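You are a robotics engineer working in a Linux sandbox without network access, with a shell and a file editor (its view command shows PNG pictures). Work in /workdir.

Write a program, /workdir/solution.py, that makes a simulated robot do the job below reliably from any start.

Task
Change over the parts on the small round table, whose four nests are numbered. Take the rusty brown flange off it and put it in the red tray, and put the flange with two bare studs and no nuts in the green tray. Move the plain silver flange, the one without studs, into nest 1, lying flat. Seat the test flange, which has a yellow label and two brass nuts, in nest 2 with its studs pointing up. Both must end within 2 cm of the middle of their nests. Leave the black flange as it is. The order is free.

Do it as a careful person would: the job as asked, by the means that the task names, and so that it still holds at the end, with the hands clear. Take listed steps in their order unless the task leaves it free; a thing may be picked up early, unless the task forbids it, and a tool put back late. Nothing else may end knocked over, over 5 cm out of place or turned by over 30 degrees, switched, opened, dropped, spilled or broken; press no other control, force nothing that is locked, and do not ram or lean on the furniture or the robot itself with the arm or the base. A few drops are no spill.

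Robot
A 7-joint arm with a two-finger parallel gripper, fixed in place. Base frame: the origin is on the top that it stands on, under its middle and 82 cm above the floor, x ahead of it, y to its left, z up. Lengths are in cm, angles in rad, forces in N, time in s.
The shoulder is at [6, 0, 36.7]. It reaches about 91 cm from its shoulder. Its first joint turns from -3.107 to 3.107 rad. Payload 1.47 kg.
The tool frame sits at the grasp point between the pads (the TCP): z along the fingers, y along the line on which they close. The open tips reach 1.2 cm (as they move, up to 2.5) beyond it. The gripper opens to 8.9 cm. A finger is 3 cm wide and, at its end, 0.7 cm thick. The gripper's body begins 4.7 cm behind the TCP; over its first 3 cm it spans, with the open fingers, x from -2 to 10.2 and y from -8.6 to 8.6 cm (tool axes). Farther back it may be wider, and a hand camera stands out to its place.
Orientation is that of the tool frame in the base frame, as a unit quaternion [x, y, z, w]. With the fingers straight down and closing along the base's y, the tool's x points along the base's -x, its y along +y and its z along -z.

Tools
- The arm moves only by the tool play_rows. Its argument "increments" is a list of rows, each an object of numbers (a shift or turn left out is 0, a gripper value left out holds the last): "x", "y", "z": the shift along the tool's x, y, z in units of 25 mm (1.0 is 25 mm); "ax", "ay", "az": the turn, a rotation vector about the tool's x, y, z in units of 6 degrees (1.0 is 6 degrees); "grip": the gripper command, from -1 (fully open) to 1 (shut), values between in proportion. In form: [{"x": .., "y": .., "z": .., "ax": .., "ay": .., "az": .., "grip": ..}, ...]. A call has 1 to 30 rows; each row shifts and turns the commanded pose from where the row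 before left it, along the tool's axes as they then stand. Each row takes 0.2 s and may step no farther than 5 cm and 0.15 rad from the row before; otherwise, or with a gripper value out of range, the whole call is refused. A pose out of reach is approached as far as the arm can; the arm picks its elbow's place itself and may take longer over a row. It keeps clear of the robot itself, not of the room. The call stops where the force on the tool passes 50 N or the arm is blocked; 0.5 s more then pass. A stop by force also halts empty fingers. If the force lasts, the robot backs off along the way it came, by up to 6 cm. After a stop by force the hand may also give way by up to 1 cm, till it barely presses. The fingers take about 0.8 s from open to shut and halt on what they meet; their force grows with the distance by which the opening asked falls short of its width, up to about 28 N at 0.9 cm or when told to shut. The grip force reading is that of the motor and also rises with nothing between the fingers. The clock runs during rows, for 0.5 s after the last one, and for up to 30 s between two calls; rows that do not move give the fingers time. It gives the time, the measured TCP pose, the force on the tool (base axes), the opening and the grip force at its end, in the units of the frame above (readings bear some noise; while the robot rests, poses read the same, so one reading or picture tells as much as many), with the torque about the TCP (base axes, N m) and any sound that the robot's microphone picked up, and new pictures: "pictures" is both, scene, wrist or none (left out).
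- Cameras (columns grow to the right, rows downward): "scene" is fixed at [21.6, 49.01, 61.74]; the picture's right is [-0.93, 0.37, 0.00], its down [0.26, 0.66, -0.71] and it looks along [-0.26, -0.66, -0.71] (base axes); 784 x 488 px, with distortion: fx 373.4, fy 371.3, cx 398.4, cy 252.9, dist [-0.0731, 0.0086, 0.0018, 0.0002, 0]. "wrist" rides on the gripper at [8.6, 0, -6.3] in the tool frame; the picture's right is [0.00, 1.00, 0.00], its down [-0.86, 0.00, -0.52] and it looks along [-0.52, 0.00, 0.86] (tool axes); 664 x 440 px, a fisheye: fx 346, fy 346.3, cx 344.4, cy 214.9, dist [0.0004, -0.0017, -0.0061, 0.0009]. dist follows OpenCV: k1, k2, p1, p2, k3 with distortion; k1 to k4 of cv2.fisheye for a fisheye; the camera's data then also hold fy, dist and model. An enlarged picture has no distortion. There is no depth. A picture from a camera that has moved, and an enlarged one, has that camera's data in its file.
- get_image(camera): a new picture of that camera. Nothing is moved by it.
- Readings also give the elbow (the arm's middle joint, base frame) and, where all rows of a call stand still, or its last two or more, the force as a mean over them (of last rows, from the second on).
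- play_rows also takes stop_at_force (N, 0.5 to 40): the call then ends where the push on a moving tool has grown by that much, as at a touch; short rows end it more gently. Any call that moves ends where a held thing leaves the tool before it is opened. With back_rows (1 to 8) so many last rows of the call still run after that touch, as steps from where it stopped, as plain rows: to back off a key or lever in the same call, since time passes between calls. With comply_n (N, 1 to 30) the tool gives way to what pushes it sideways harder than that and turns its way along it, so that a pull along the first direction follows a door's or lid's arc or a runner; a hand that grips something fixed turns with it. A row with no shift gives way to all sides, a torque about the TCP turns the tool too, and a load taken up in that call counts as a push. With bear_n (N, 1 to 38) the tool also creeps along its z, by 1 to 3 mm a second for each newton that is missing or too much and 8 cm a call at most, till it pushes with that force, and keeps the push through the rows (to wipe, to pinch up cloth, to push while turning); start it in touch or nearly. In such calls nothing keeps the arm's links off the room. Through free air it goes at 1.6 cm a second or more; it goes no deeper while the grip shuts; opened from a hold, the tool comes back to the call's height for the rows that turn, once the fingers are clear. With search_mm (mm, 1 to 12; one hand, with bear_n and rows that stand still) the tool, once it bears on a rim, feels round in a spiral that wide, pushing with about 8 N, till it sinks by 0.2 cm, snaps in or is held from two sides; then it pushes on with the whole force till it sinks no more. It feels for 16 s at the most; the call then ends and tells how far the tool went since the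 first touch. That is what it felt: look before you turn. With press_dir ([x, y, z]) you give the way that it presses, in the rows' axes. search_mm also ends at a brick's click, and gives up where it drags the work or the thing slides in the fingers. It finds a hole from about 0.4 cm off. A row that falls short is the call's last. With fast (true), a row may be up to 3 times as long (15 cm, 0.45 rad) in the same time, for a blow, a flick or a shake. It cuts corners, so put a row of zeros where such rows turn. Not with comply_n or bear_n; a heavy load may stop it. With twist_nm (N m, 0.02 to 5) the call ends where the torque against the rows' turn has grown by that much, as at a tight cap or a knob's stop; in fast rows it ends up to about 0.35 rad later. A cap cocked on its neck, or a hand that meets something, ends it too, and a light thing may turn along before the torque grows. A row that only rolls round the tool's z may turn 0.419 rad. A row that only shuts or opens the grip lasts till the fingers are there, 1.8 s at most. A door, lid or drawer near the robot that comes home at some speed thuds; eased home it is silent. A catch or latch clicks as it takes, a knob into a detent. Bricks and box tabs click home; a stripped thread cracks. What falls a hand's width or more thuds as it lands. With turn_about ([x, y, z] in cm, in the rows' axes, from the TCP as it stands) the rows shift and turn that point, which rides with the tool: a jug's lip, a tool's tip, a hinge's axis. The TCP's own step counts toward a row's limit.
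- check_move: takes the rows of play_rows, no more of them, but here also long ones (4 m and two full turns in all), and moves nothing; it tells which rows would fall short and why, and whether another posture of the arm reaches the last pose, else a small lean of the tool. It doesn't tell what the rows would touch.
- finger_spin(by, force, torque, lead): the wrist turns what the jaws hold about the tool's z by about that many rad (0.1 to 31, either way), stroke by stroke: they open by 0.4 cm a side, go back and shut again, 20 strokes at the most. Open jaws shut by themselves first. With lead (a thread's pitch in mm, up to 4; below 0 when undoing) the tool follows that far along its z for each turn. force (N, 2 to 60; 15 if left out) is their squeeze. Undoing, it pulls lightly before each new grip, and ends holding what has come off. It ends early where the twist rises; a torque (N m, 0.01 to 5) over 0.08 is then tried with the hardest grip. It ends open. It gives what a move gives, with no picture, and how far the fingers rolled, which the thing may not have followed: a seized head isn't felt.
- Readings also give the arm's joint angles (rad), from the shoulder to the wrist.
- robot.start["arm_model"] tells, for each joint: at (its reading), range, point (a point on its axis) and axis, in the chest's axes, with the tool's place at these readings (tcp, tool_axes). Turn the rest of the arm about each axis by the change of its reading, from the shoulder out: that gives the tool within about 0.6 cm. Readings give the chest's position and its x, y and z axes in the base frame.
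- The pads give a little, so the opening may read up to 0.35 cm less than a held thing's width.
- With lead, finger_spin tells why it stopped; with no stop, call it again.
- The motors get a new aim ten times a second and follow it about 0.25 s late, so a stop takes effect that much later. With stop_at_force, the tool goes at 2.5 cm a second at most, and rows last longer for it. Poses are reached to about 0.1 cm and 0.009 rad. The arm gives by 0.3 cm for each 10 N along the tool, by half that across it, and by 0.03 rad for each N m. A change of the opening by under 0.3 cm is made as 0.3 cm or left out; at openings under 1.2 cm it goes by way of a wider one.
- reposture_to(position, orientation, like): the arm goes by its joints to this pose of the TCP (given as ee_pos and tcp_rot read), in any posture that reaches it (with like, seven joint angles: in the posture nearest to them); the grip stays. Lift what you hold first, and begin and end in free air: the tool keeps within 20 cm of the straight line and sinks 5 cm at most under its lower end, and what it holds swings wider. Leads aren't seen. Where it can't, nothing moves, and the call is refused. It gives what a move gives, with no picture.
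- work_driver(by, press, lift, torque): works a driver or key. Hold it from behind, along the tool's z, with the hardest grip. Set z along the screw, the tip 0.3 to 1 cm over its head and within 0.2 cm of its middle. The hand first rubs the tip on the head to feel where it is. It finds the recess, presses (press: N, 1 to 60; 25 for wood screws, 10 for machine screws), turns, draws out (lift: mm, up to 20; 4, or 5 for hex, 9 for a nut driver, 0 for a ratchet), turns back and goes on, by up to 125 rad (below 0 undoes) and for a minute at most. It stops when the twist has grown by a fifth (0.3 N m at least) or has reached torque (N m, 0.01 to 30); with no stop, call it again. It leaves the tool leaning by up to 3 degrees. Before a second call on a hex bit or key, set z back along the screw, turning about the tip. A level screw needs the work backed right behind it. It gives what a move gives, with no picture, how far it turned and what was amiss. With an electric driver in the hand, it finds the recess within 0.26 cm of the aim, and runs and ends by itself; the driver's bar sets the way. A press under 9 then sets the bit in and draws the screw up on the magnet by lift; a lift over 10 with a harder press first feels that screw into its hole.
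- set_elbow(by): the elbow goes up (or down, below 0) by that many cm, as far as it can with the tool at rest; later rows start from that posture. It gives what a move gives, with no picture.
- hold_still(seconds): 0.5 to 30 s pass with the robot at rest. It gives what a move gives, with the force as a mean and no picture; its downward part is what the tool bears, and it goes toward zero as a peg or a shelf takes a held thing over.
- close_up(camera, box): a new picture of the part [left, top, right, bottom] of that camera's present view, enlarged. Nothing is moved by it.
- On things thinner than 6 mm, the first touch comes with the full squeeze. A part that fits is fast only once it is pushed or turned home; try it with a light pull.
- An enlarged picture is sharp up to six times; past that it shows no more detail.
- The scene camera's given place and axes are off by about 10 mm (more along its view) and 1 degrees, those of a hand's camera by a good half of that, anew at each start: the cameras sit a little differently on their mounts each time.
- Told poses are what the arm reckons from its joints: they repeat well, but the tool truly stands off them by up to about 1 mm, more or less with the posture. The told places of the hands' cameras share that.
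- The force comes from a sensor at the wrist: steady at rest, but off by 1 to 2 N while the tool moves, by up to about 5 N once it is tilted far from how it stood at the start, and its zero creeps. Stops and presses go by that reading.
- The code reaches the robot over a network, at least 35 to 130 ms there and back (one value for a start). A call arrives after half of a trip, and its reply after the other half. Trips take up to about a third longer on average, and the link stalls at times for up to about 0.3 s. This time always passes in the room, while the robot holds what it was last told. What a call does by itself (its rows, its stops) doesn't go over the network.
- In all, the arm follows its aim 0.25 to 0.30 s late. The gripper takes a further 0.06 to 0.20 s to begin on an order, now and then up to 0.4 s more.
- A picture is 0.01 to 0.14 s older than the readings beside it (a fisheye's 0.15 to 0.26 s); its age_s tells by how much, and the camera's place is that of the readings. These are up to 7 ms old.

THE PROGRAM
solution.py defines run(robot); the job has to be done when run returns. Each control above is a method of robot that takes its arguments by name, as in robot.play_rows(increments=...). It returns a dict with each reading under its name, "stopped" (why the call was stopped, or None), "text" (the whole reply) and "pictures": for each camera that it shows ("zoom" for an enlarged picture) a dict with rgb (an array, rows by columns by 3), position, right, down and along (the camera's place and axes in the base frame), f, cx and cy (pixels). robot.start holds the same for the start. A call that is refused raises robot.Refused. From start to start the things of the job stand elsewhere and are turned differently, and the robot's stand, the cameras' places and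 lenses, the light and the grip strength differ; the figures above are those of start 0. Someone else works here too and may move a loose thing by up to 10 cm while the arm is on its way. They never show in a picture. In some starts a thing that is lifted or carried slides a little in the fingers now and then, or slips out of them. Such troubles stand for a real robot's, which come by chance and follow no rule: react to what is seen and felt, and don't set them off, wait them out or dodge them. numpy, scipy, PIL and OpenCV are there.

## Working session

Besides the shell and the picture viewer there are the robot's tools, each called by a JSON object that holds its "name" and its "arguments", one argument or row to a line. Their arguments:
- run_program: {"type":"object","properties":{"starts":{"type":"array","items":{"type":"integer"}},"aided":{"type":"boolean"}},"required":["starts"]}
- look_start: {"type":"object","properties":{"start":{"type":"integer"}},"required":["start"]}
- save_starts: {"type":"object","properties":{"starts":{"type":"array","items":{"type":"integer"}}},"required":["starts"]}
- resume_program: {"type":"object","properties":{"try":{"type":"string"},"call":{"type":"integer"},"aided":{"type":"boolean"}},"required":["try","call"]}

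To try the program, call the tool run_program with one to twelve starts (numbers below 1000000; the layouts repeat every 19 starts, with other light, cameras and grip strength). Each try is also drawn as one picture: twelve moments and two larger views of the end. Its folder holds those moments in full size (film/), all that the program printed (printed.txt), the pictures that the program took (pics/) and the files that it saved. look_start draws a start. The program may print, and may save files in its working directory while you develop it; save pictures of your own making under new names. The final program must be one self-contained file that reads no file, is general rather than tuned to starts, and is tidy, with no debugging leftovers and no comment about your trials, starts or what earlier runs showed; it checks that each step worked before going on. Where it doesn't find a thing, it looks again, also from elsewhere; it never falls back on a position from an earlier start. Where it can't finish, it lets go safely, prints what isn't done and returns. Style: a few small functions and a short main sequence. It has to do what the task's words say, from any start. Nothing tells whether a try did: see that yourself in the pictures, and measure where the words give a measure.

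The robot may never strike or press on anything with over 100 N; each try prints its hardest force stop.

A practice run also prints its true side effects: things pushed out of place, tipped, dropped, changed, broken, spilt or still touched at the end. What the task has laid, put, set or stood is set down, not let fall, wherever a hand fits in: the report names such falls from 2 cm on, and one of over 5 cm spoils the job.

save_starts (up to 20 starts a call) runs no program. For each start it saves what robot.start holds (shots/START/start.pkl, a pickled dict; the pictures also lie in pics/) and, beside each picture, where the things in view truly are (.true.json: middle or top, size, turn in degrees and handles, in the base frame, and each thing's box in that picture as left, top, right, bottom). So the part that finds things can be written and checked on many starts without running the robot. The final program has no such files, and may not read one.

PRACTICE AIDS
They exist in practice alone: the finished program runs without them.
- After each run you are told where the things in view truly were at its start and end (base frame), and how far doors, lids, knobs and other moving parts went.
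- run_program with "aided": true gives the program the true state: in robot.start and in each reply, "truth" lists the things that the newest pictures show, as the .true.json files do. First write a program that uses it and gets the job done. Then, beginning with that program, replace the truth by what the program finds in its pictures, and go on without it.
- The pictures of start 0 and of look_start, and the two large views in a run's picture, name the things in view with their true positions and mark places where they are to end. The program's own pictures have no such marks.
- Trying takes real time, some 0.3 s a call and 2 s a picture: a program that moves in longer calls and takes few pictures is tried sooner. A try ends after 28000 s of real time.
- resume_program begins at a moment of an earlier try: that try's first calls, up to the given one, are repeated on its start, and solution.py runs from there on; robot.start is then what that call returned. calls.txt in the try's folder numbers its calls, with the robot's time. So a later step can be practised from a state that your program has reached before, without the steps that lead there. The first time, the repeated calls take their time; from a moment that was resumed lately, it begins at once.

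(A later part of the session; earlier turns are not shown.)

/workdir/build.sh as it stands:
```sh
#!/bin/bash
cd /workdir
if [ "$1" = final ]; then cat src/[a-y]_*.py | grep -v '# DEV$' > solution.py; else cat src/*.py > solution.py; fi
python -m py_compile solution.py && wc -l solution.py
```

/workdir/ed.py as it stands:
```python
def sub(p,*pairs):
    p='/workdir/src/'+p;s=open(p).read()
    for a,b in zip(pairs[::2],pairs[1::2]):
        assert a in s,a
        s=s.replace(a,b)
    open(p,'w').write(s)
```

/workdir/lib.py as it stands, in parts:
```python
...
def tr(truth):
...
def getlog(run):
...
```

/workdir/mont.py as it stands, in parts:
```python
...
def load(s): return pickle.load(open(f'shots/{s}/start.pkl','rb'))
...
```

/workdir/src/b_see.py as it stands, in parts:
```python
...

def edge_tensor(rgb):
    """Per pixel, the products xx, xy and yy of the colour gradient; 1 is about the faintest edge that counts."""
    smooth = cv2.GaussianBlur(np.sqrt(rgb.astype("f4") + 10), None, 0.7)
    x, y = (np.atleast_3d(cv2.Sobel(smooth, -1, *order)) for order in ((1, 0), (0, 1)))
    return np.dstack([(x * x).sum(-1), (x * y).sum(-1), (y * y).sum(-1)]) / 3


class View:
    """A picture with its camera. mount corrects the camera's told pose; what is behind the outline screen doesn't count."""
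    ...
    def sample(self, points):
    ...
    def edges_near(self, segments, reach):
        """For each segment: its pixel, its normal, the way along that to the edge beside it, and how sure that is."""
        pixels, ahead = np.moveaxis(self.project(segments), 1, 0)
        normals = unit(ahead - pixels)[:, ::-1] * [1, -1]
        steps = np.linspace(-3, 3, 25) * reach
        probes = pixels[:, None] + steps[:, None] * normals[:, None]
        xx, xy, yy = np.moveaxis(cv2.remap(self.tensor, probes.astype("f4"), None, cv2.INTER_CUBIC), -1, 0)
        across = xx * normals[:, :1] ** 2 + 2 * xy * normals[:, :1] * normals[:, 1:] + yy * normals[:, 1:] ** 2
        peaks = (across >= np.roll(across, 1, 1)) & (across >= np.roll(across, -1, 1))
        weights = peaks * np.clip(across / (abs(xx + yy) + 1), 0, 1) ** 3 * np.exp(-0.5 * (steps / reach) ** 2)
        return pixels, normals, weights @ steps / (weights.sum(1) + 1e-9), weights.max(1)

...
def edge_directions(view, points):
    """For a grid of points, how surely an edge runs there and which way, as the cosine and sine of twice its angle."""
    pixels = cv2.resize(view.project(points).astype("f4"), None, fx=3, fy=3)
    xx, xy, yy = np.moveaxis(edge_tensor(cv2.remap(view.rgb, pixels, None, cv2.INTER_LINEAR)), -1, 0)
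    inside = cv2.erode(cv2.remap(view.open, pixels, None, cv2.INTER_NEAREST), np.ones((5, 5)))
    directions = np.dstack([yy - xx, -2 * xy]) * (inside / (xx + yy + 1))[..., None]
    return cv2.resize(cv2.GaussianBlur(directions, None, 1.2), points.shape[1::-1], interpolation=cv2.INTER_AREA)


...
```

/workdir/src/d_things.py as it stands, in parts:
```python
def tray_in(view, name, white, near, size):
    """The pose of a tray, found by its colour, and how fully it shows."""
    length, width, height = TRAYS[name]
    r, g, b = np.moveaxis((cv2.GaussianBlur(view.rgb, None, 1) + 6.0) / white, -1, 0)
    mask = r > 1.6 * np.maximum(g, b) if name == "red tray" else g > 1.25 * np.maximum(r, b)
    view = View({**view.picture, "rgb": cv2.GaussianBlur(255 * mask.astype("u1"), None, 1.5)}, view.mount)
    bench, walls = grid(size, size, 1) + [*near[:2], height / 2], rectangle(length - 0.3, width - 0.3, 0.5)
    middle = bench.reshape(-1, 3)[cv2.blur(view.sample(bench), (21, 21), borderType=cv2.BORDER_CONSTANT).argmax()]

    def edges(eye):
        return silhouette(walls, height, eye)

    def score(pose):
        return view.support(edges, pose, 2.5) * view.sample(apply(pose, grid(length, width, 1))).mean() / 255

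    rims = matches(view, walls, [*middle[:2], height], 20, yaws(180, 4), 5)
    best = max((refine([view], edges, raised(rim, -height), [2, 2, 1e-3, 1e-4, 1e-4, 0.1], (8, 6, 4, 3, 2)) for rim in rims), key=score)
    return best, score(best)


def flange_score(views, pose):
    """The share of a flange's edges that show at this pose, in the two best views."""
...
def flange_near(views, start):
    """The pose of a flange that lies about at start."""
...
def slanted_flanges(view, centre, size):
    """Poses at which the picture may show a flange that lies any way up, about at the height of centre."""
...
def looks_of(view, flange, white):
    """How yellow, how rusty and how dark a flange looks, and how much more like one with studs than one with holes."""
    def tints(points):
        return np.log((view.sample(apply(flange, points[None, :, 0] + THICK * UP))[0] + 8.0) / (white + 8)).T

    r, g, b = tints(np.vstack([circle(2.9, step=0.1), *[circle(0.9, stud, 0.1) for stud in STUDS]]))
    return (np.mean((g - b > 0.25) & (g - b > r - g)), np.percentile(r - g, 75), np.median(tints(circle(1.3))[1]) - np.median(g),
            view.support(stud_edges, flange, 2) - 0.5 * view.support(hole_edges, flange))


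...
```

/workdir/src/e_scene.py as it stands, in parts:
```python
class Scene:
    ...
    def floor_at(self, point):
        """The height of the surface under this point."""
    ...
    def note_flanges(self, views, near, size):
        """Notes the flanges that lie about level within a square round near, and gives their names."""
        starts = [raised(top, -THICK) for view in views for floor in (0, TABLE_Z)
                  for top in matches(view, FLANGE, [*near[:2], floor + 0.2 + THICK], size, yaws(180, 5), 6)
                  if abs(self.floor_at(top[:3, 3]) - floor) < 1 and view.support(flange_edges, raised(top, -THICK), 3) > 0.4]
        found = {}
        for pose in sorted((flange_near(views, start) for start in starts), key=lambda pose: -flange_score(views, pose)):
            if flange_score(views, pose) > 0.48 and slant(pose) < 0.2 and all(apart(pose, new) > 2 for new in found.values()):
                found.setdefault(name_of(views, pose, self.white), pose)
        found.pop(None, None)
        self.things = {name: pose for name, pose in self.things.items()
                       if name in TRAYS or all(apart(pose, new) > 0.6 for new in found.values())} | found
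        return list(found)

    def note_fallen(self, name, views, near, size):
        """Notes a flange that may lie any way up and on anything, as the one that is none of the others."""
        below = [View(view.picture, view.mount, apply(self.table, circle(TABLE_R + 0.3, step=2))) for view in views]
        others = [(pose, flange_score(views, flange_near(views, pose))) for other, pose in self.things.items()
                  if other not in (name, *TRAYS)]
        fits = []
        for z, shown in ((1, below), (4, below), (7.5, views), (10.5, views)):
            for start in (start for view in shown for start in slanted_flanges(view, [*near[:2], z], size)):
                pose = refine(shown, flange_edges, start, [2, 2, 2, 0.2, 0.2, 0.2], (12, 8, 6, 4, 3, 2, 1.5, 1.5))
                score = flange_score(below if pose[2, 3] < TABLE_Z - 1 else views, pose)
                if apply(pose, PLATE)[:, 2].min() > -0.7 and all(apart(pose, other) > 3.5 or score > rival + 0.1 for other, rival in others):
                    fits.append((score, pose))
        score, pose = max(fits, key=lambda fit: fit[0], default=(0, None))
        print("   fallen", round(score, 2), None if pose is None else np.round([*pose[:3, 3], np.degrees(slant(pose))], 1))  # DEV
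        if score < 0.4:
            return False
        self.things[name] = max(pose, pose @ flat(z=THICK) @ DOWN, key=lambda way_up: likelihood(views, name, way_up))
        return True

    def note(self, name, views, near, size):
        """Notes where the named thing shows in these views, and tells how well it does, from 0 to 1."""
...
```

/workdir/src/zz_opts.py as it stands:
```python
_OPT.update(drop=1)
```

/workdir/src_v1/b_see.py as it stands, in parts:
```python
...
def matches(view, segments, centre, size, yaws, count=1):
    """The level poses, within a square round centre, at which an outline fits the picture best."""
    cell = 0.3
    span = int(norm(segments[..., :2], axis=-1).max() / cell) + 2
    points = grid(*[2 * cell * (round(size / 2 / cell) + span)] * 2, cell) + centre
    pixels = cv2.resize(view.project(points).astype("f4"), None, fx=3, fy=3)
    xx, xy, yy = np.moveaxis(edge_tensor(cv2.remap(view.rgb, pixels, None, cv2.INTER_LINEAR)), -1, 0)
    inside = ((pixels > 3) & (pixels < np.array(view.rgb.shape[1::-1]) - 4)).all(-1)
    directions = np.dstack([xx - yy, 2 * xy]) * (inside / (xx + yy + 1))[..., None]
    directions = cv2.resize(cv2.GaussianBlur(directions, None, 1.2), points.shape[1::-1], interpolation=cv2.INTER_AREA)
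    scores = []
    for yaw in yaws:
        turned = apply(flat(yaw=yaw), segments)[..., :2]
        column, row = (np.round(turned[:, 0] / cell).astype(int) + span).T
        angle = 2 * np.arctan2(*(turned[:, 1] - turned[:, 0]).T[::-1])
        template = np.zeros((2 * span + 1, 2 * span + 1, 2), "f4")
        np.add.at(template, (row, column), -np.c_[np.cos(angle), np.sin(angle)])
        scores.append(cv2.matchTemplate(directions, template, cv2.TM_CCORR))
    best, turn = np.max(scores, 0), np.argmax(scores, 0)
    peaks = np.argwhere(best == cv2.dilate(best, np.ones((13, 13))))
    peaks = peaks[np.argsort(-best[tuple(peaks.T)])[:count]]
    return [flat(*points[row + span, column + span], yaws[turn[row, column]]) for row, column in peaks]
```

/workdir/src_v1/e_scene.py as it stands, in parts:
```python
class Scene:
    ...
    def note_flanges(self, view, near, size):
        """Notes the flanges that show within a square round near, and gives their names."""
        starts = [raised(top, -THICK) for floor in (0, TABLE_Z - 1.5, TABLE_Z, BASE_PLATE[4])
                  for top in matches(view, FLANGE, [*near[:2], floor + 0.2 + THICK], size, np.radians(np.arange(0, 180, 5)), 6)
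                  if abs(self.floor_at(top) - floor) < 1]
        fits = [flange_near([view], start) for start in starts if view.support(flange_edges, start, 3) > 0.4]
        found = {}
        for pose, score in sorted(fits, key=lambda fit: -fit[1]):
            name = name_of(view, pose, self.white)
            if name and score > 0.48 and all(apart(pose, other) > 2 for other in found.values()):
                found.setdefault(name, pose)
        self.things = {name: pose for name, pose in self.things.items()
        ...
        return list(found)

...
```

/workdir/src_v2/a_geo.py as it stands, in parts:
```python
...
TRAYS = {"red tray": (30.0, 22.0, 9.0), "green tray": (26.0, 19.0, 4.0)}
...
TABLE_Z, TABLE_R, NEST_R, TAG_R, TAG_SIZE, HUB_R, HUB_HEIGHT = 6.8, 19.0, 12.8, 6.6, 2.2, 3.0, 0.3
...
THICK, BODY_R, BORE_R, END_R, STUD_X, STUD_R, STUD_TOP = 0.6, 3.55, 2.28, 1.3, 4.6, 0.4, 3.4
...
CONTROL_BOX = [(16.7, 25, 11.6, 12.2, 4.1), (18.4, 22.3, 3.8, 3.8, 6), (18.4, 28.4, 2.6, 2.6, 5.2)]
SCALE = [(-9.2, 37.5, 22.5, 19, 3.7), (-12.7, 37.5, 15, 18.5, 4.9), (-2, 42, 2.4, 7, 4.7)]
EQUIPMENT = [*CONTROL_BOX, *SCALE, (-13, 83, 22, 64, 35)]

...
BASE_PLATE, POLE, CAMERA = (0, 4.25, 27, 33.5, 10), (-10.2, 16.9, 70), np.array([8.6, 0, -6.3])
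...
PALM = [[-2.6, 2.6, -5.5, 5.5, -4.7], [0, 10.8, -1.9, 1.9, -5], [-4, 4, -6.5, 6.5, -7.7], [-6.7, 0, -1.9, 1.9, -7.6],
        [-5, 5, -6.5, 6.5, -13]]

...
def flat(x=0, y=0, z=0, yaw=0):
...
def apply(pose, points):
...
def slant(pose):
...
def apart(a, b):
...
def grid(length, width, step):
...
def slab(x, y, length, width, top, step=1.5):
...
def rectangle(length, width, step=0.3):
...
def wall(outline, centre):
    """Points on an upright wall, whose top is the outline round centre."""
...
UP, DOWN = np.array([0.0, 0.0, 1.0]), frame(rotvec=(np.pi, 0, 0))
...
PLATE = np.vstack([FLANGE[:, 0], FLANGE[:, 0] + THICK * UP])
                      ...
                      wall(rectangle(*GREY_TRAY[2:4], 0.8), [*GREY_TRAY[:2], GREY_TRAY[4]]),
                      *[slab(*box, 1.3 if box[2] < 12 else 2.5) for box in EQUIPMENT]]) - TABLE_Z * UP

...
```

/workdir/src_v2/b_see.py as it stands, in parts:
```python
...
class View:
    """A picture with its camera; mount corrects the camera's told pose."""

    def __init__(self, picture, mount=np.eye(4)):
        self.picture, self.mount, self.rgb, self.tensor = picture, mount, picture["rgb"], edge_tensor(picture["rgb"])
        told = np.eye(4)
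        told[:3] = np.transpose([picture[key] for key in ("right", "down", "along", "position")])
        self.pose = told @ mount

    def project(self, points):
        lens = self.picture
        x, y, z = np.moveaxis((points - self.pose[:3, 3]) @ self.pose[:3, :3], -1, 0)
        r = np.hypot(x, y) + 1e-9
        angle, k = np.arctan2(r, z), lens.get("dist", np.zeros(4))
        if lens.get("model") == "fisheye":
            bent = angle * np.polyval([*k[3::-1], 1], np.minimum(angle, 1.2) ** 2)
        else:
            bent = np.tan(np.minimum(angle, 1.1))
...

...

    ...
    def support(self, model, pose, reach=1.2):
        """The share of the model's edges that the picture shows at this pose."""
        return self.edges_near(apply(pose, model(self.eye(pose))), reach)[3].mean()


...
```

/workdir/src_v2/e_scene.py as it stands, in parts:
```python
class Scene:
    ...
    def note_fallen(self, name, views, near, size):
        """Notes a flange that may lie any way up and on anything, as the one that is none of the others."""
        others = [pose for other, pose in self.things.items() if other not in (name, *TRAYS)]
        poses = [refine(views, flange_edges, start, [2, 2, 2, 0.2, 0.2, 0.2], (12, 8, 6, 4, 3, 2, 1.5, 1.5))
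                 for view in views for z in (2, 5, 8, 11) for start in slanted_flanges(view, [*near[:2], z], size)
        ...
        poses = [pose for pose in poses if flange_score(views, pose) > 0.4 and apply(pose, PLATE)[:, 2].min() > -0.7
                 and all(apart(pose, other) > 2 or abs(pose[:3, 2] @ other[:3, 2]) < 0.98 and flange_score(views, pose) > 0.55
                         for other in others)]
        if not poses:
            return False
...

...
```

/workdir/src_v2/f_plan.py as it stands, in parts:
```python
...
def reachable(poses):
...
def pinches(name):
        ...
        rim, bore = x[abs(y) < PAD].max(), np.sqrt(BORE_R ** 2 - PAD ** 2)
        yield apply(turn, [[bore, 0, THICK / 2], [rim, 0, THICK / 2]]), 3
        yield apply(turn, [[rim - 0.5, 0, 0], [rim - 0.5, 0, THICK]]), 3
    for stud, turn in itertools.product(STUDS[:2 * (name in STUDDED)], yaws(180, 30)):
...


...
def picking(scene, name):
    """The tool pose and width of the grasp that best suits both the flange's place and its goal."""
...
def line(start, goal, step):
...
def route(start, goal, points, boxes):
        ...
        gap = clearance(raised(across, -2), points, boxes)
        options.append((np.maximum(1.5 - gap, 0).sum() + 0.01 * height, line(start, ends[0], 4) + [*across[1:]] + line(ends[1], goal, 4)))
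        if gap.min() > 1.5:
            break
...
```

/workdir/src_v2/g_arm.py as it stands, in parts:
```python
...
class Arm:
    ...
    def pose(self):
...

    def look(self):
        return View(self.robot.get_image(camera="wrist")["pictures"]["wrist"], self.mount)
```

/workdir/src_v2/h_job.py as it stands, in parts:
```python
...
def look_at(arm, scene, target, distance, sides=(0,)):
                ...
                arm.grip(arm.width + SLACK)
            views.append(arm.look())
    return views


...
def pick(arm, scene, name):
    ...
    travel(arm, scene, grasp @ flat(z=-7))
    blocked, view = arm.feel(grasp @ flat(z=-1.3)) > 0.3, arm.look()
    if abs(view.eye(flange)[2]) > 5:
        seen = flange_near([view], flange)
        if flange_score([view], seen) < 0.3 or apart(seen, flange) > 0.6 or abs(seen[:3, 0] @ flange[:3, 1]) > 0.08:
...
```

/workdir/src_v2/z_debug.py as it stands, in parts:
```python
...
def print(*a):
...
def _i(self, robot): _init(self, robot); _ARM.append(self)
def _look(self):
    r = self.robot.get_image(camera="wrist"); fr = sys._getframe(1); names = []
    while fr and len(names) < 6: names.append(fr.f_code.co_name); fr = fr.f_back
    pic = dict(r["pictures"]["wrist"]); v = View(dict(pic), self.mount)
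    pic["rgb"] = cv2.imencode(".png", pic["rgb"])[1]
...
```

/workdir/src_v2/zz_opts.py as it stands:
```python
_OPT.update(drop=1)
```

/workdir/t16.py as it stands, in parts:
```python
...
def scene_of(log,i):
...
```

```bash
cd /workdir; cp src_v2/b_see.py src_v2/e_scene.py src/; python - <<'E'
from ed import sub
sub('b_see.py',
'''    smooth = cv2.GaussianBlur(np.sqrt(rgb.astype("f4") + 10), None, 0.7)
    x, y = (np.atleast_3d(cv2.Sobel(smooth, -1, *order)) for order in ((1, 0), (0, 1)))
''',
'''    roots = np.sqrt(rgb.astype("f4") + 10)
    tints = np.tanh(CHROMA[0] * (roots - roots.mean(-1, keepdims=True))) * CHROMA[1]
    smooth = cv2.GaussianBlur(roots, None, 0.7) + cv2.GaussianBlur(tints, None, 1.3)
    x, y = cv2.Sobel(smooth, -1, 1, 0), cv2.Sobel(smooth, -1, 0, 1)
''',
'def edge_tensor','CHROMA = [1, 3]\ndef edge_tensor',
'''    """A picture with its camera; mount corrects the camera's told pose."""

    def __init__(self, picture, mount=np.eye(4)):
        self.picture, self.mount, self.rgb, self.tensor = picture, mount, picture["rgb"], edge_tensor(picture["rgb"])
        told = np.eye(4)
        told[:3] = np.transpose([picture[key] for key in ("right", "down", "along", "position")])
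        self.pose = told @ mount
''',
'''    """A picture with its camera; mount corrects the camera's told pose."""

    def __init__(self, picture, mount=np.eye(4), table=None):
        told = np.eye(4)
        told[:3] = np.transpose([picture[key] for key in ("right", "down", "along", "position")])
        self.picture, self.mount, self.table, self.pose = picture, mount, table, told @ mount
        self.rgb, self.tensor = picture["rgb"], edge_tensor(picture["rgb"])

    def hidden(self, points):
        """Which of the points the round table's top hides."""
        if self.table is None:
            return np.zeros(points.shape[:-1], bool)
        eye = self.pose[:3, 3]
        crossing = eye + (points - eye) * (eye[2] - TABLE_Z) / (eye[2] - points[..., 2:])
        return (points[..., 2] < TABLE_Z - 1.5) & (norm(crossing - self.table[:3, 3], axis=-1) < TABLE_R + 0.3)
''',
'''        weights = peaks * np.clip(''','''        peaks[self.hidden(segments[:, 0])] = False
        weights = peaks * np.clip(''',
'''        """The share of the model's edges that the picture shows at this pose."""
        return self.edges_near(apply(pose, model(self.eye(pose))), reach)[3].mean()
''',
'''        """The share of the model's edges that the picture shows at this pose; a third may be hidden."""
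        segments = apply(pose, model(self.eye(pose)))
        return self.edges_near(segments, reach)[3].mean() / max(1 - self.hidden(segments[:, 0]).mean(), 0.67)
''',
'''    return cv2.resize(cv2.GaussianBlur(directions, None, 1.2), points.shape[1::-1], interpolation=cv2.INTER_AREA)
''',
'''    directions = cv2.resize(cv2.GaussianBlur(directions, None, 1.2), points.shape[1::-1], interpolation=cv2.INTER_AREA)
    return directions * ~view.hidden(points)[..., None]
''')
sub('d_things.py','cv2.GaussianBlur(255 * mask.astype("u1"), None, 1.5)}','cv2.GaussianBlur(255 * np.dstack(3 * [mask]).astype("u1"), None, 1.5)}',
'cv2.blur(view.sample(bench), (21, 21)','cv2.blur(view.sample(bench)[..., 0], (21, 21)')
sub('e_scene.py',
'''        others = [pose for other, pose in self.things.items() if other not in (name, *TRAYS)]
''','''        others = [(pose, flange_score(views, flange_near(views, pose))) for other, pose in self.things.items()
                  if other not in (name, *TRAYS)]
''',
'''for start in slanted_flanges(view, [*near[:2], z], size)
                 if flange_score([view], start) > 0.35]
''','''for start in slanted_flanges(view, [*near[:2], z], size)]
''',
'''all(apart(pose, other) > 2 or abs(pose[:3, 2] @ other[:3, 2]) < 0.98 and flange_score(views, pose) > 0.55
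                         for other in others)]
''','''all(apart(pose, other) > 3.5 or flange_score(views, pose) > score + 0.1 for other, score in others)]
''',
'''        self.things[name] = max(pose,''','''        print("   fallen", round(flange_score(views, pose), 2), np.round([*pose[:3, 3], np.degrees(slant(pose))], 1))  # DEV
        self.things[name] = max(pose,''')
E
cat > t19.py <<'E'
# accuracy and score of flange_near on all level flanges in find views, by chroma setting
import lib
from t16 import *
import collections
S=[]
for run in ('009_start6','009_start10','009_start1','009_start3','008_start3','008_start10'):
    log=getlog(run)
    for i in range(len(log)-1):
        if log[i]['tag'].startswith('find<') and log[i+1]['tag']==log[i]['tag'] and 'inspect' not in log[i]['tag'] and log[i+1]['time']-log[i]['time']<7 and log[i]['pose'][2,3]<23:
            t=tr(log[i]['truth']);near=(log[i]['pose']@flat(*(CAMERA-24*np.array([.42,0,-.91]))))[:3,3]
            for n in T:
                if n in t and t['tilt '+n]<1 and norm(t[n][:3,3]-near)<4: S.append((n,t[n],log[i],log[i+1],run))
print(len(S))
for ch in ([1,0],[1,3],[2,1.5],[1.5,2.5],[.01,250]):
    lib.CHROMA[:]=ch;R=collections.defaultdict(list)
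    for n,p,a,b,run in S:
        vs=[View(l['pic'],l['mount']) for l in (a,b)];q=flange_near(vs,p)
        R[n[:5]+('T' if p[2,3]>6 else 'y' if p[2,3]>.25 else 'b')].append([flange_score(vs,q),abs(q[2,3]-p[2,3]),np.degrees(slant(q))])
    print(ch,' '.join(f'{k}:{np.mean(v,0)[0]:.2f}/{np.mean(v,0)[1]:.2f}/{np.mean(v,0)[2]:.1f}' for k,v in sorted(R.items())))
E
python t19.py
```

```text
124
[1, 0] bare-T:0.73/0.02/0.9 bare-y:0.78/0.06/0.7 plainT:0.75/0.05/0.8 rustyT:0.77/0.05/0.7 rustyy:0.71/0.04/0.8 test T:0.75/0.03/0.5 test b:0.72/0.05/0.5 test y:0.71/0.03/0.1
[1, 3] bare-T:0.73/0.02/0.9 bare-y:0.80/0.06/0.7 plainT:0.75/0.05/0.8 rustyT:0.77/0.05/0.7 rustyy:0.77/0.05/1.0 test T:0.75/0.02/0.5 test b:0.71/0.05/0.6 test y:0.72/0.03/0.1
[2, 1.5] bare-T:0.73/0.02/1.0 bare-y:0.80/0.06/0.7 plainT:0.75/0.05/0.8 rustyT:0.77/0.05/0.9 rustyy:0.73/0.05/0.9 test T:0.75/0.03/0.5 test b:0.72/0.05/0.5 test y:0.72/0.03/0.1
[1.5, 2.5] bare-T:0.73/0.03/1.1 bare-y:0.80/0.05/0.7 plainT:0.75/0.05/0.8 rustyT:0.77/0.05/0.6 rustyy:0.75/0.06/1.0 test T:0.75/0.03/0.5 test b:0.71/0.05/0.5 test y:0.72/0.03/0.1
[0.01, 250] bare-T:0.73/0.02/0.9 bare-y:0.81/0.06/0.7 plainT:0.75/0.05/0.8 rustyT:0.77/0.05/0.8 rustyy:0.82/0.04/0.9 test T:0.74/0.02/0.6 test b:0.71/0.05/0.5 test y:0.72/0.03/0.1
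```

```bash
cd /workdir; python - <<'E'
from ed import sub
sub('b_see.py','CHROMA = [1, 3]\n','',
'''    tints = np.tanh(CHROMA[0] * (roots - roots.mean(-1, keepdims=True))) * CHROMA[1]
    smooth = cv2.GaussianBlur(roots, None, 0.7) + cv2.GaussianBlur(tints, None, 1.3)
''','''    smooth = cv2.GaussianBlur(roots, None, 0.7) + 2.5 * cv2.GaussianBlur(roots - roots.mean(-1, keepdims=True), None, 1.3)
''')
sub('g_arm.py','''    def look(self):
        return View(self.robot.get_image(camera="wrist")["pictures"]["wrist"], self.mount)''','''    def look(self, table=None):
        return View(self.robot.get_image(camera="wrist")["pictures"]["wrist"], self.mount, table)''')
sub('z_debug.py','def _look(self):','def _look(self, table=None):','v = View(dict(pic), self.mount)','v = View(dict(pic), self.mount, table)')
sub('h_job.py','views.append(arm.look())','views.append(arm.look(scene.table))','> 0.3, arm.look()','> 0.3, arm.look(scene.table)',
'''    if abs(view.eye(flange)[2]) > 5:
        seen''','''    if abs(view.eye(flange)[2]) > 5 and not view.hidden(apply(flange, PLATE)).any():
        seen''')
sub('e_scene.py','''                  if abs(self.floor_at(top[:3, 3]) - floor) < 1 and view.support''','''                  if view.support''')
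sub('a_geo.py','''*[slab(*box, 1.3 if box[2] < 12 else 2.5) for box in EQUIPMENT]]) - TABLE_Z * UP''',
'''*[slab(*box, 1.3 if box[2] < 12 else 2.5) for box in EQUIPMENT],
                      wall(rectangle(*PRESSES[2:4], 3), [*PRESSES[:2], PRESSES[4]])[::2]]) - TABLE_Z * UP''',
'''EQUIPMENT = [*CONTROL_BOX, *SCALE, (-13, 83, 22, 64, 35)]''','''PRESSES = (-12, 85, 26, 68, 37)
EQUIPMENT = [*CONTROL_BOX, *SCALE, PRESSES]''',
'''[-5, 5, -6.5, 6.5, -13]]''','''[-5, 5, -6.5, 6.5, -13], [-12, 12, -12, 12, -19]]''')
sub('f_plan.py','''        options.append((np.maximum(1.5 - gap, 0).sum() + 0.01 * height, line(start, ends[0], 4) + [*across[1:]] + line(ends[1], goal, 4)))
''','''        cost = np.maximum(1.5 - gap, 0).sum() + 5 * (~reachable(across)).sum() + 0.01 * height
        options.append((cost, line(start, ends[0], 4) + [*across[1:]] + line(ends[1], goal, 4)))
''',
'''        yield apply(turn, [[bore, 0, THICK / 2], [rim, 0, THICK / 2]]), 3
''','''        yield apply(turn, [[bore, 0, THICK / 2], [rim, 0, THICK / 2]]), max(3, 2.5 * (rim - bore) - 3)
''')
E
grep -n "FIXTURES\b" src/*.py | head -3; cat > t20.py <<'E'
# note_flanges on close view pairs: names, misses and false finds
from t16 import *
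import collections
R=collections.defaultdict(list);bad=0
for run in sys.argv[1:]:
    log=getlog(run);white=None
    for i in range(len(log)-1):
        if log[i]['tag'].startswith('find<') and log[i+1]['tag']==log[i]['tag'] and 'inspect' not in log[i]['tag'] and log[i+1]['time']-log[i]['time']<7 and log[i]['pose'][2,3]<23.5 and (i<40 or run!='009_start6'):
            s=scene_of(log,i);t=tr(log[i]['truth']+log[i+1]['truth']);near=(log[i]['pose']@flat(*(CAMERA-24*np.array([.42,0,-.91]))))[:3,3]
            v0=View(log[0]['pic'],log[i]['mount']);s.white=np.median(v0.sample(apply(s.table,grid(26,26,.5))),(0,1))
            vs=[View(l['pic'],l['mount'],s.table) for l in log[i:i+2]]
            s.things={k:v for k,v in s.things.items() if k in TRAYS}
            got=s.note_flanges(vs,near,36)
            for n in got:
                if n not in t or norm((s.things[n]-t[n])[:2,3])>1: print('FALSE',run,i,n,s.things[n][:3,3],flange_score(vs,s.things[n]))
                elif norm((s.things[n][:3,3]-near)[:2])<4: R[n].append([*np.mean([looks_of(v,s.things[n],s.white) for v in vs],0),flange_score(vs,s.things[n])])
            for n in T:
                if n in t and n not in got and min(t['tilt '+n],180-t['tilt '+n])<8 and norm((t[n][:3,3]-near)[:2])<8: print('MISS',run,i,n,t[n][:3,3])
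for n,v in R.items(): print(f'{n:20}',len(v),np.min(v,0),np.max(v,0))
E
time python t20.py 009_start6 009_start10 009_start1 009_start3
```

```text
src/a_geo.py:158:FIXTURES = np.vstack([SENSOR, *[circle(r, TABLE_Z * UP, 1)[:, 0] for r in (TABLE_R, 17, 14, 11, 8, 5)],
src/e_scene.py:23:            parts.append(apply(self.table, FIXTURES))
MISS 009_start6 10 rusty flange [36.5 -1.8  0.3]
MISS 009_start1 9 rusty flange [ 23.1 -31.8   4.2]
MISS 009_start3 9 rusty flange [ 28.  -23.5   5. ]
rusty flange         18 [ 0.    0.18 -0.47 -0.4   0.73] [ 0.    0.22  0.47 -0.24  0.84]
black flange         3 [ 0.    0.04  1.09 -0.26  0.83] [ 0.    0.05  1.12 -0.25  0.86]
bare-studded flange  19 [ 0.   -0.04 -0.44  0.51  0.54] [ 0.06 -0.03  0.01  0.65  0.84]
plain flange         17 [ 0.   -0.03 -0.86 -0.38  0.63] [ 0.    0.02 -0.19 -0.24  0.8 ]
test flange          19 [ 0.15 -0.01 -0.37  0.56  0.65] [0.2  0.04 0.04 0.68 0.76]
real	1m11.187s
user	1m11.396s
sys	0m0.327s
```

```bash
cd /workdir; python - <<'E'
from ed import sub
sub('a_geo.py','[-5, 5, -6.5, 6.5, -13], [-12, 12, -12, 12, -19]]','[-5, 5, -6.5, 6.5, -13]]')
sub('d_things.py','np.mean((g - b > 0.25) & (g - b > r - g))','np.mean((g - b > 0.25) & (g - b > abs(r - g)) & (r - g > -0.15))')
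E
cat > t21.py <<'E'
from t16 import *
log=getlog('009_start6');s=scene_of(log,10)
v0=View(log[0]['pic'],log[10]['mount']);s.white=np.median(v0.sample(apply(s.table,grid(26,26,.5))),(0,1))
vs=[View(l['pic'],l['mount'],s.table) for l in log[12:15]];s.handled.add('rusty flange')
print(s.note('rusty flange',vs,np.array([35.5,-.3,6.8]),45),s.things['rusty flange'][:3,3])
t=time.time();g,w=picking(s,'rusty flange');print(time.time()-t)
E
python t21.py; python t20.py 009_start10 009_start3 | tail -5; python t16.py 009_start10 2>&1 | head -6 | cut -c1-150; cat t10.py | head -30
python - <<'E'
from lib import *
for s in (13,32,15,34,16,35):
    T=[]
    for f in glob.glob(f'shots/{s}/**/*.true.json',recursive=True):
        j=json.load(open(f)); T+= j if isinstance(j,list) else j.get('things',j.get('truth'))
    print(s,{k:v[:2,3] for k,v in tr(T).items() if not k.startswith('tilt')})
E
```

```text
1.0 [36.47 -2.07  0.18]
   grasp cost 7.1 (np.float64(1.8), np.float64(5.5), array([38.9, -3.1,  3. , 83.2, 23. ,  1.1]))
0.7394022941589355
MISS 009_start3 9 rusty flange [ 28.  -23.5   5. ]
rusty flange         10 [ 0.    0.18 -0.47 -0.35  0.73] [ 0.    0.22  0.43 -0.28  0.84]
bare-studded flange  12 [ 0.   -0.04 -0.44  0.51  0.72] [ 0.   -0.03  0.01  0.65  0.84]
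plain flange         10 [ 0.   -0.03 -0.86 -0.38  0.63] [ 0.    0.02 -0.19 -0.24  0.79]
test flange          14 [ 0.15  0.01 -0.34  0.56  0.65] [0.2  0.04 0.04 0.65 0.75]
   fallen 0.58 [ 35.  -15.7   9.   38. ]
009_start10 rusty flange [9, 10] True true (array([ 34.7, -15.7,   9.2]), 38) up 0.79 12s
   fallen 0.5 [40.7 17.4  3.5 74. ]
009_start10 bare-studded flange [24, 25] True true (array([40.6, 18.8,  3.8]), 79) up 0.28 12s
   fallen 0.52 [40.7 20.5  2.3 44.8]
009_start10 bare-studded flange [28, 29] True true (array([40.8, 21.2,  1.7]), 135) up -0.71 13s
from lib import *
import sys
allt=pickle.load(open('allt.pkl','rb'))
for s in map(int,sys.argv[1:]):
    T=tr(list(allt[s].values()));S=Scene();S.table=T['table'];S.things={k:v for k,v in T.items() if k!='table' and not k.startswith('tilt')}
    S.things.setdefault('red tray',flat(4,-38,0,1.5));print(s);t=time.time()
    for n in JOBS:
        try:
          for _ in range(2):
            t=time.time();g,w=picking(S,n);hold=inv(g)@S.things[n];B=hand(w,hold);wo=way_out(g,S.obstacles(S.things[n][2,3]+1.6,n),B);p,c=placing(S,n,w,hold,spots(S,n))
            r=np.array(route(raised(wo,1),raised(p@inv(hold),4),S.obstacles(without=n),B))
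            print('      ',n,'out',(wo-g)[:2,3],'to',p[:3,3],round(c,1),'top',r[:,2,3].max().round(1),'reach',reachable(r).all(),[viewpoint(S,S.things[n][:3,3],24,a) is not None for a in (0,1.1,-1.1)],round(time.time()-t,1),'s')
            S.things[n]=p
            if c<8:break
        except Trouble as e: print('     ',e)
13 {'rusty flange': array([68. , 27.4]), 'red tray': array([32.7, 23.8]), 'plain flange': array([82.3, 28.3]), 'table': array([77.05, 18.35]), 'bare-studded flange': array([67.7, 13.6]), 'green tray': array([65.7, 51.3]), 'test flange': array([80.5, 77.7]), 'black flange': array([86.1,  9.4])}
32 {'rusty flange': array([68. , 27.4]), 'red tray': array([32.7, 23.8]), 'plain flange': array([82.3, 28.3]), 'table': array([77.05, 18.35]), 'bare-studded flange': array([67.7, 13.6]), 'green tray': array([65.7, 51.3]), 'test flange': array([80.5, 77.7]), 'black flange': array([86.1,  9.4])}
15 {'rusty flange': array([ 47.5, -28.7]), 'red tray': array([32.7, -3.7]), 'plain flange': array([ 60.3, -41.5]), 'table': array([ 47.5, -41.5]), 'bare-studded flange': array([ 34.7, -41.2]), 'green tray': array([ 66.3, -10.1]), 'test flange': array([90.3, -2.6]), 'black flange': array([ 47.5, -54.3])}
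34 {'rusty flange': array([ 47.5, -28.7]), 'red tray': array([32.7, -3.7]), 'plain flange': array([ 60.3, -41.5]), 'table': array([ 47.5, -41.5]), 'bare-studded flange': array([ 34.7, -41.2]), 'green tray': array([ 66.3, -10.1]), 'test flange': array([90.3, -2.6]), 'black flange': array([ 47.5, -54.3])}
16 {'rusty flange': array([ 66.5, -30.2]), 'red tray': array([35.9, -2.9]), 'plain flange': array([ 77.9, -37.7]), 'table': array([ 67.5, -41.5]), 'bare-studded flange': array([ 54.8, -41.2]), 'green tray': array([ 92.4, -18.8]), 'test flange': array([83.5,  5.2]), 'black flange': array([ 71.2, -51.9])}
35 {'rusty flange': array([ 66.5, -30.2]), 'red tray': array([35.9, -2.9]), 'plain flange': array([ 77.9, -37.7]), 'table': array([ 67.5, -41.5]), 'bare-studded flange': array([ 54.8, -41.2]), 'green tray': array([ 92.4, -18.8]), 'test flange': array([83.5,  5.2]), 'black flange': array([ 71.2, -51.9])}
```

```bash
cd /workdir; : > src/zz_opts.py; ./build.sh; python - <<'E'
import pickle
for s in (0,13,15,16):
    d=pickle.load(open(f'shots/{s}/start.pkl','rb'));print(s,d['chest position'],d['arm_model']['point'][0],d['ee_pos'])
E
```

```text
1063 solution.py
0 [0.02, -0.0, 36.71] [6.0, 0.0, 0.0] [45.47, 6.67, 30.39]
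13 [-0.0, -0.01, 36.7] [6.0, 0.0, 0.0] [45.05, -10.69, 29.1]
15 [0.0, -0.0, 36.69] [6.0, 0.0, 0.0] [33.36, -32.79, 32.71]
16 [0.01, -0.01, 36.69] [6.0, 0.0, 0.0] [30.95, -27.69, 37.18]
```

{"name": "run_program", "arguments": {
  "starts": [15,16,13],
  "aided": true
}}

```text
start 15: the program ran to its end; ended at 361 s after 161 calls; force stops 0; side effects: none; picture: runs/010_start15/film.png
truly, at the start (base frame, cm): rusty flange middle [47.5, -28.7, 7.1], turned 180.0 degrees; red scrap tray top [32.7, -3.7, 0.3], turned -107.0 degrees; zinc-plated flange middle [60.3, -41.5, 7.1], turned 90.0 degrees; round table nest one top [47.5, -28.7, 6.8], turned 180.0 degrees; bare studded flange middle [34.7, -41.2, 8.5], turned -90.0 degrees; green tray top [66.3, -10.1, 0.3], turned 104.0 degrees; studded test flange middle [90.3, -2.6, 1.7], turned 180.0 degrees; round table nest two top [34.7, -41.5, 6.8], turned -90.0 degrees; blackened flange middle [47.5, -54.3, 7.1], turned 0.0 degrees; round table power switch middle [25.2, -23.1, 5.2], turned to 0.0 degrees (shut 0.0, open 90.0); small round table middle [47.5, -41.5, 6.2], turned to -0.0 degrees (shut 0.0, open 360.0); round table index button middle [19.1, -23.1, 4.5], slid to -0.0 (shut 0.0, open 0.4); scale power button middle [7.8, -43.6, 4.1], slid to -0.0 (shut 0.0, open 0.4); stud middle [7.5, -31.1, 2.0], turned -177.0 degrees; steel cup middle [7.0, -31.0, 2.5], turned 180.0 degrees; stud middle [7.0, -31.7, 1.1], turned 85.0 degrees
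truly, at the end (base frame, cm): rusty flange middle [33.8, 0.3, 0.7], turned -150.0 degrees; red scrap tray top [32.7, -3.7, 0.3], turned -107.0 degrees; zinc-plated flange middle [47.7, -28.8, 7.1], turned 180.0 degrees; round table nest one top [47.5, -28.7, 6.8], turned 180.0 degrees; bare studded flange middle [66.0, -8.2, 2.1], turned 0.0 degrees; green tray top [66.3, -10.1, 0.3], turned 104.0 degrees; studded test flange middle [34.8, -41.6, 8.5], turned 90.0 degrees; round table nest two top [34.7, -41.5, 6.8], turned -90.0 degrees; blackened flange middle [47.5, -54.3, 7.1], turned 0.0 degrees; brass nut middle [34.8, -37.0, 7.8], turned 90.0 degrees; brass nut middle [34.7, -46.2, 7.8], turned 90.0 degrees; round table power switch middle [25.2, -23.1, 5.2], turned to 0.0 degrees (shut 0.0, open 90.0); round table index button middle [19.1, -23.1, 4.5], slid to -0.0 (shut 0.0, open 0.4); small round table middle [47.5, -41.5, 6.2], turned to 0.0 degrees (shut 0.0, open 360.0); scale power button middle [7.8, -43.6, 4.1], slid to -0.0 (shut 0.0, open 0.4); stud middle [7.5, -31.1, 2.0], turned -177.0 degrees
truly, parts that move: round table power switch turns from 0 (shut) to 90 (open) degrees: 0 at the start, 0 to 0 on the way, 0 at the end; small round table turns from 0 (shut) to 360 (open) degrees: -0 at the start, -0 to -0 on the way, 0 at the end; round table index button slides from 0 (shut) to 4 (open) mm: -0 at the start, -0 to -0 on the way, -0 at the end; scale power button slides from 0 (shut) to 4 (open) mm: -0 at the start, -0 to -0 on the way, -0 at the end; scale pan slides from 0 (shut) to 8 (open) mm: -0 at the start, -0 to -0 on the way, -0 at the end
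  237 ! stopped in row 3: the held thing left the tool; the commanded pose is now the measured one [] [89.27, -0.33, 10.78] [0.4, 0.3, -1.2] [-0.164, 1.328, 0.215, 0.944,
  237 Trouble: the flange slipped out
  361 All four flanges are in place.

start 16: the program ran to its end; ended at 514 s after 222 calls; force stops 0; side effects: rusty flange was dropped, not set down; rusty flange was let fall 9 cm into its place; picture: runs/010_start16/film.png
truly, at the start (base frame, cm): rusty flange middle [66.5, -30.2, 7.3], turned 26.0 degrees; red scrap tray top [35.9, -2.9, 0.3], turned -87.0 degrees; zinc-plated flange middle [77.9, -37.7, 7.1], turned 89.0 degrees; round table nest one top [67.5, -28.7, 6.8], turned 180.0 degrees; bare studded flange middle [54.8, -41.2, 8.5], turned -90.0 degrees; green tray top [92.4, -18.8, 0.3], turned 175.0 degrees; studded test flange middle [83.5, 5.2, 1.7], turned 180.0 degrees; round table nest two top [54.7, -41.5, 6.8], turned -90.0 degrees; blackened flange middle [71.2, -51.9, 7.1], turned 56.0 degrees; round table index button middle [39.1, -23.1, 4.5], slid to -0.0 (shut 0.0, open 0.4); round table power switch middle [45.2, -23.1, 5.2], turned to 0.0 degrees (shut 0.0, open 90.0); stud middle [26.1, -30.0, 2.1], turned -2.0 degrees; stud middle [27.5, -31.1, 2.0], turned -177.0 degrees; steel cup middle [27.0, -31.0, 2.5], turned 180.0 degrees; gauge plunger middle [8.5, -50.3, 20.7], slid to 0.0 (shut 0.0, open 7.0); stud middle [27.0, -28.8, 1.1], turned 85.0 degrees
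truly, at the end (base frame, cm): rusty flange middle [36.1, -6.9, 0.7], turned -29.0 degrees; red scrap tray top [35.9, -2.9, 0.3], turned -87.0 degrees; zinc-plated flange middle [67.5, -28.7, 7.1], turned 180.0 degrees; round table nest one top [67.5, -28.7, 6.8], turned 180.0 degrees; bare studded flange middle [86.9, -18.4, 2.1], turned -29.0 degrees; green tray top [93.1, -18.9, 0.3], turned 176.0 degrees; studded test flange middle [54.8, -41.5, 8.5], turned -90.0 degrees; round table nest two top [54.7, -41.5, 6.8], turned -90.0 degrees; blackened flange middle [71.2, -51.9, 7.1], turned 56.0 degrees; round table index button middle [39.1, -23.1, 4.5], slid to -0.0 (shut 0.0, open 0.4); round table power switch middle [45.2, -23.1, 5.2], turned to 0.0 degrees (shut 0.0, open 90.0); brass nut middle [54.8, -36.9, 7.8], turned -90.0 degrees; stud middle [27.5, -31.1, 2.0], turned -177.0 degrees; stud middle [26.1, -30.0, 2.1], turned -2.0 degrees; steel cup middle [27.0, -31.0, 2.5], turned 180.0 degrees; stud middle [27.0, -28.8, 1.1], turned 85.0 degrees
truly, parts that move: round table index button slides from 0 (shut) to 4 (open) mm: -0 at the start, -0 to -0 on the way, -0 at the end; round table power switch turns from 0 (shut) to 90 (open) degrees: 0 at the start, 0 to 0 on the way, 0 at the end; gauge plunger slides from 0 (shut) to 70 (open) mm: 0 at the start, 0 to 0 on the way, 0 at the end; scale power button slides from 0 (shut) to 4 (open) mm: -0 at the start, -0 to -0 on the way, -0 at the end; small round table turns from 0 (shut) to 360 (open) degrees: 0 at the start, 0 to 0 on the way, -0 at the end; scale pan slides from 0 (shut) to 8 (open) mm: -0 at the start, -0 to -0 on the way, -0 at the end
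   67 ! stopped in row 4: the held thing left the tool; the commanded pose is now the measured one [] [36.66, -4.05, 13.44] [0.2, 0.1, 0.0] [-0.525, -0.11, 0.429, 2.834, 
   67 Trouble: the flange slipped out
  284 ! stopped in row 11: the held thing left the tool; the commanded pose is now the measured one [] [75.74, -19.8, 14.55] [-0.4, -0.1, -0.1] [-0.133, 0.878, -0.15, 1.4
  284 Trouble: the flange slipped out
  391 ! stopped in row 4: the held thing left the tool; the commanded pose is now the measured one [] [69.33, -10.75, 12.36] [-0.2, 0.0, -0.1] [0.068, 0.86, -0.321, 1.412
  391 Trouble: the flange slipped out
  514 All four flanges are in place.

start 13: the program ran to its end; ended at 749 s after 301 calls; force stops 0; side effects: none; picture: runs/010_start13/film.png
truly, at the start (base frame, cm): rusty flange middle [68.0, 27.4, 7.1], turned -135.0 degrees; red scrap tray top [32.7, 23.8, 0.3], turned 58.0 degrees; zinc-plated flange middle [82.3, 28.3, 7.1], turned 135.0 degrees; round table nest one top [68.0, 27.4, 6.8], turned -135.0 degrees; bare studded flange middle [67.7, 13.6, 8.5], turned 66.0 degrees; green tray top [65.7, 51.3, 0.3], turned 101.0 degrees; studded test flange middle [80.5, 77.7, 1.7], turned -135.0 degrees; round table nest two top [68.0, 9.3, 6.8], turned -45.0 degrees; blackened flange middle [86.1, 9.4, 7.1], turned 45.0 degrees; gauge plunger middle [41.6, -29.5, 20.7], slid to 0.0 (shut 0.0, open 7.0); scale tare button middle [47.2, -14.4, 4.1], slid to -0.0 (shut 0.0, open 0.4); scale power button middle [50.5, -11.2, 4.1], slid to -0.0 (shut 0.0, open 0.4); stud middle [39.6, -2.7, 2.1], turned 43.0 degrees; stud middle [41.4, -2.5, 2.0], turned -132.0 degrees; steel cup middle [41.0, -2.8, 2.5], turned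 -135.0 degrees; stud middle [42.6, -4.4, 1.1], turned -50.0 degrees
truly, at the end (base frame, cm): rusty flange middle [30.8, 20.5, 0.7], turned 30.0 degrees; red scrap tray top [32.8, 23.8, 0.3], turned 58.0 degrees; zinc-plated flange middle [68.0, 27.5, 7.1], turned -135.0 degrees; round table nest one top [68.0, 27.4, 6.8], turned -135.0 degrees; bare studded flange middle [64.4, 45.0, 2.1], turned 30.0 degrees; green tray top [65.7, 51.3, 0.3], turned 101.0 degrees; studded test flange middle [80.5, 77.7, 1.7], turned -135.0 degrees; round table nest two top [68.0, 9.3, 6.8], turned -45.0 degrees; blackened flange middle [86.1, 9.4, 7.1], turned 45.0 degrees; arbor press lever middle [23.1, -52.6, 32.8], turned to -0.0 degrees (shut 0.0, open 115.0); arbor press ram middle [24.6, -43.0, 17.1], slid to 0.0 (shut 0.0, open 4.2); mode switch middle [11.2, -55.7, 14.1], turned to -0.0 degrees (shut 0.0, open 90.0); main switch middle [16.7, -60.6, 18.3], turned to 90.0 degrees (shut 0.0, open 90.0); first press button middle [5.7, -48.1, 8.0], slid to -0.0 (shut 0.0, open 0.4); air valve middle [5.9, -61.0, 14.1], turned to 90.0 degrees (shut 0.0, open 90.0); reset button middle [0.9, -54.2, 8.5], slid to -0.0 (shut 0.0, open 0.4)
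truly, parts that move: gauge plunger slides from 0 (shut) to 70 (open) mm: 0 at the start, 0 to 0 on the way, 0 at the end; scale tare button slides from 0 (shut) to 4 (open) mm: -0 at the start, -0 to -0 on the way, -0 at the end; scale power button slides from 0 (shut) to 4 (open) mm: -0 at the start, -0 to -0 on the way, -0 at the end; scale pan slides from 0 (shut) to 8 (open) mm: -0 at the start, -0 to -0 on the way, -0 at the end; small round table turns from 0 (shut) to 360 (open) degrees: 0 at the start, 0 to 0 on the way, -0 at the end; round table power switch turns from 0 (shut) to 90 (open) degrees: 0 at the start, 0 to 0 on the way, 0 at the end; round table index button slides from 0 (shut) to 4 (open) mm: -0 at the start, -0 to -0 on the way, -0 at the end; arbor press ram slides from 0 (shut) to 42 (open) mm: 0 at the start, 0 to 0 on the way, 0 at the end
   61 ! stopped in row 14: the held thing left the tool; the commanded pose is now the measured one [] [32.45, 21.51, 13.39] [-0.2, -0.1, -0.1] [0.07, -0.002, 0.614, 2.71
   61 Trouble: the flange slipped out
   97 ! stopped in row 4: the held thing left the tool; the commanded pose is now the measured one [] [33.79, 23.99, 13.25] [-0.3, -0.2, -0.2] [0.773, 0.072, -0.059, 2.63
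   97 Trouble: the flange slipped out
  351 ! None ['out of reach, approached as far as the arm can: row 4 (row 4: joint 1, 2 at its end (1 is at the shoulder); short by 0.6 cm and 0.035 rad)'] [6.04, -39.76,
  351 Trouble: the arm fell short
  428 Trouble: the test flange is nowhere to be seen
  538 Trouble: the test flange is nowhere to be seen
  621 Trouble: the test flange is nowhere to be seen
  733 Trouble: the test flange is nowhere to be seen
  749 Not done: the test flange has not been set down in nest 2.
```

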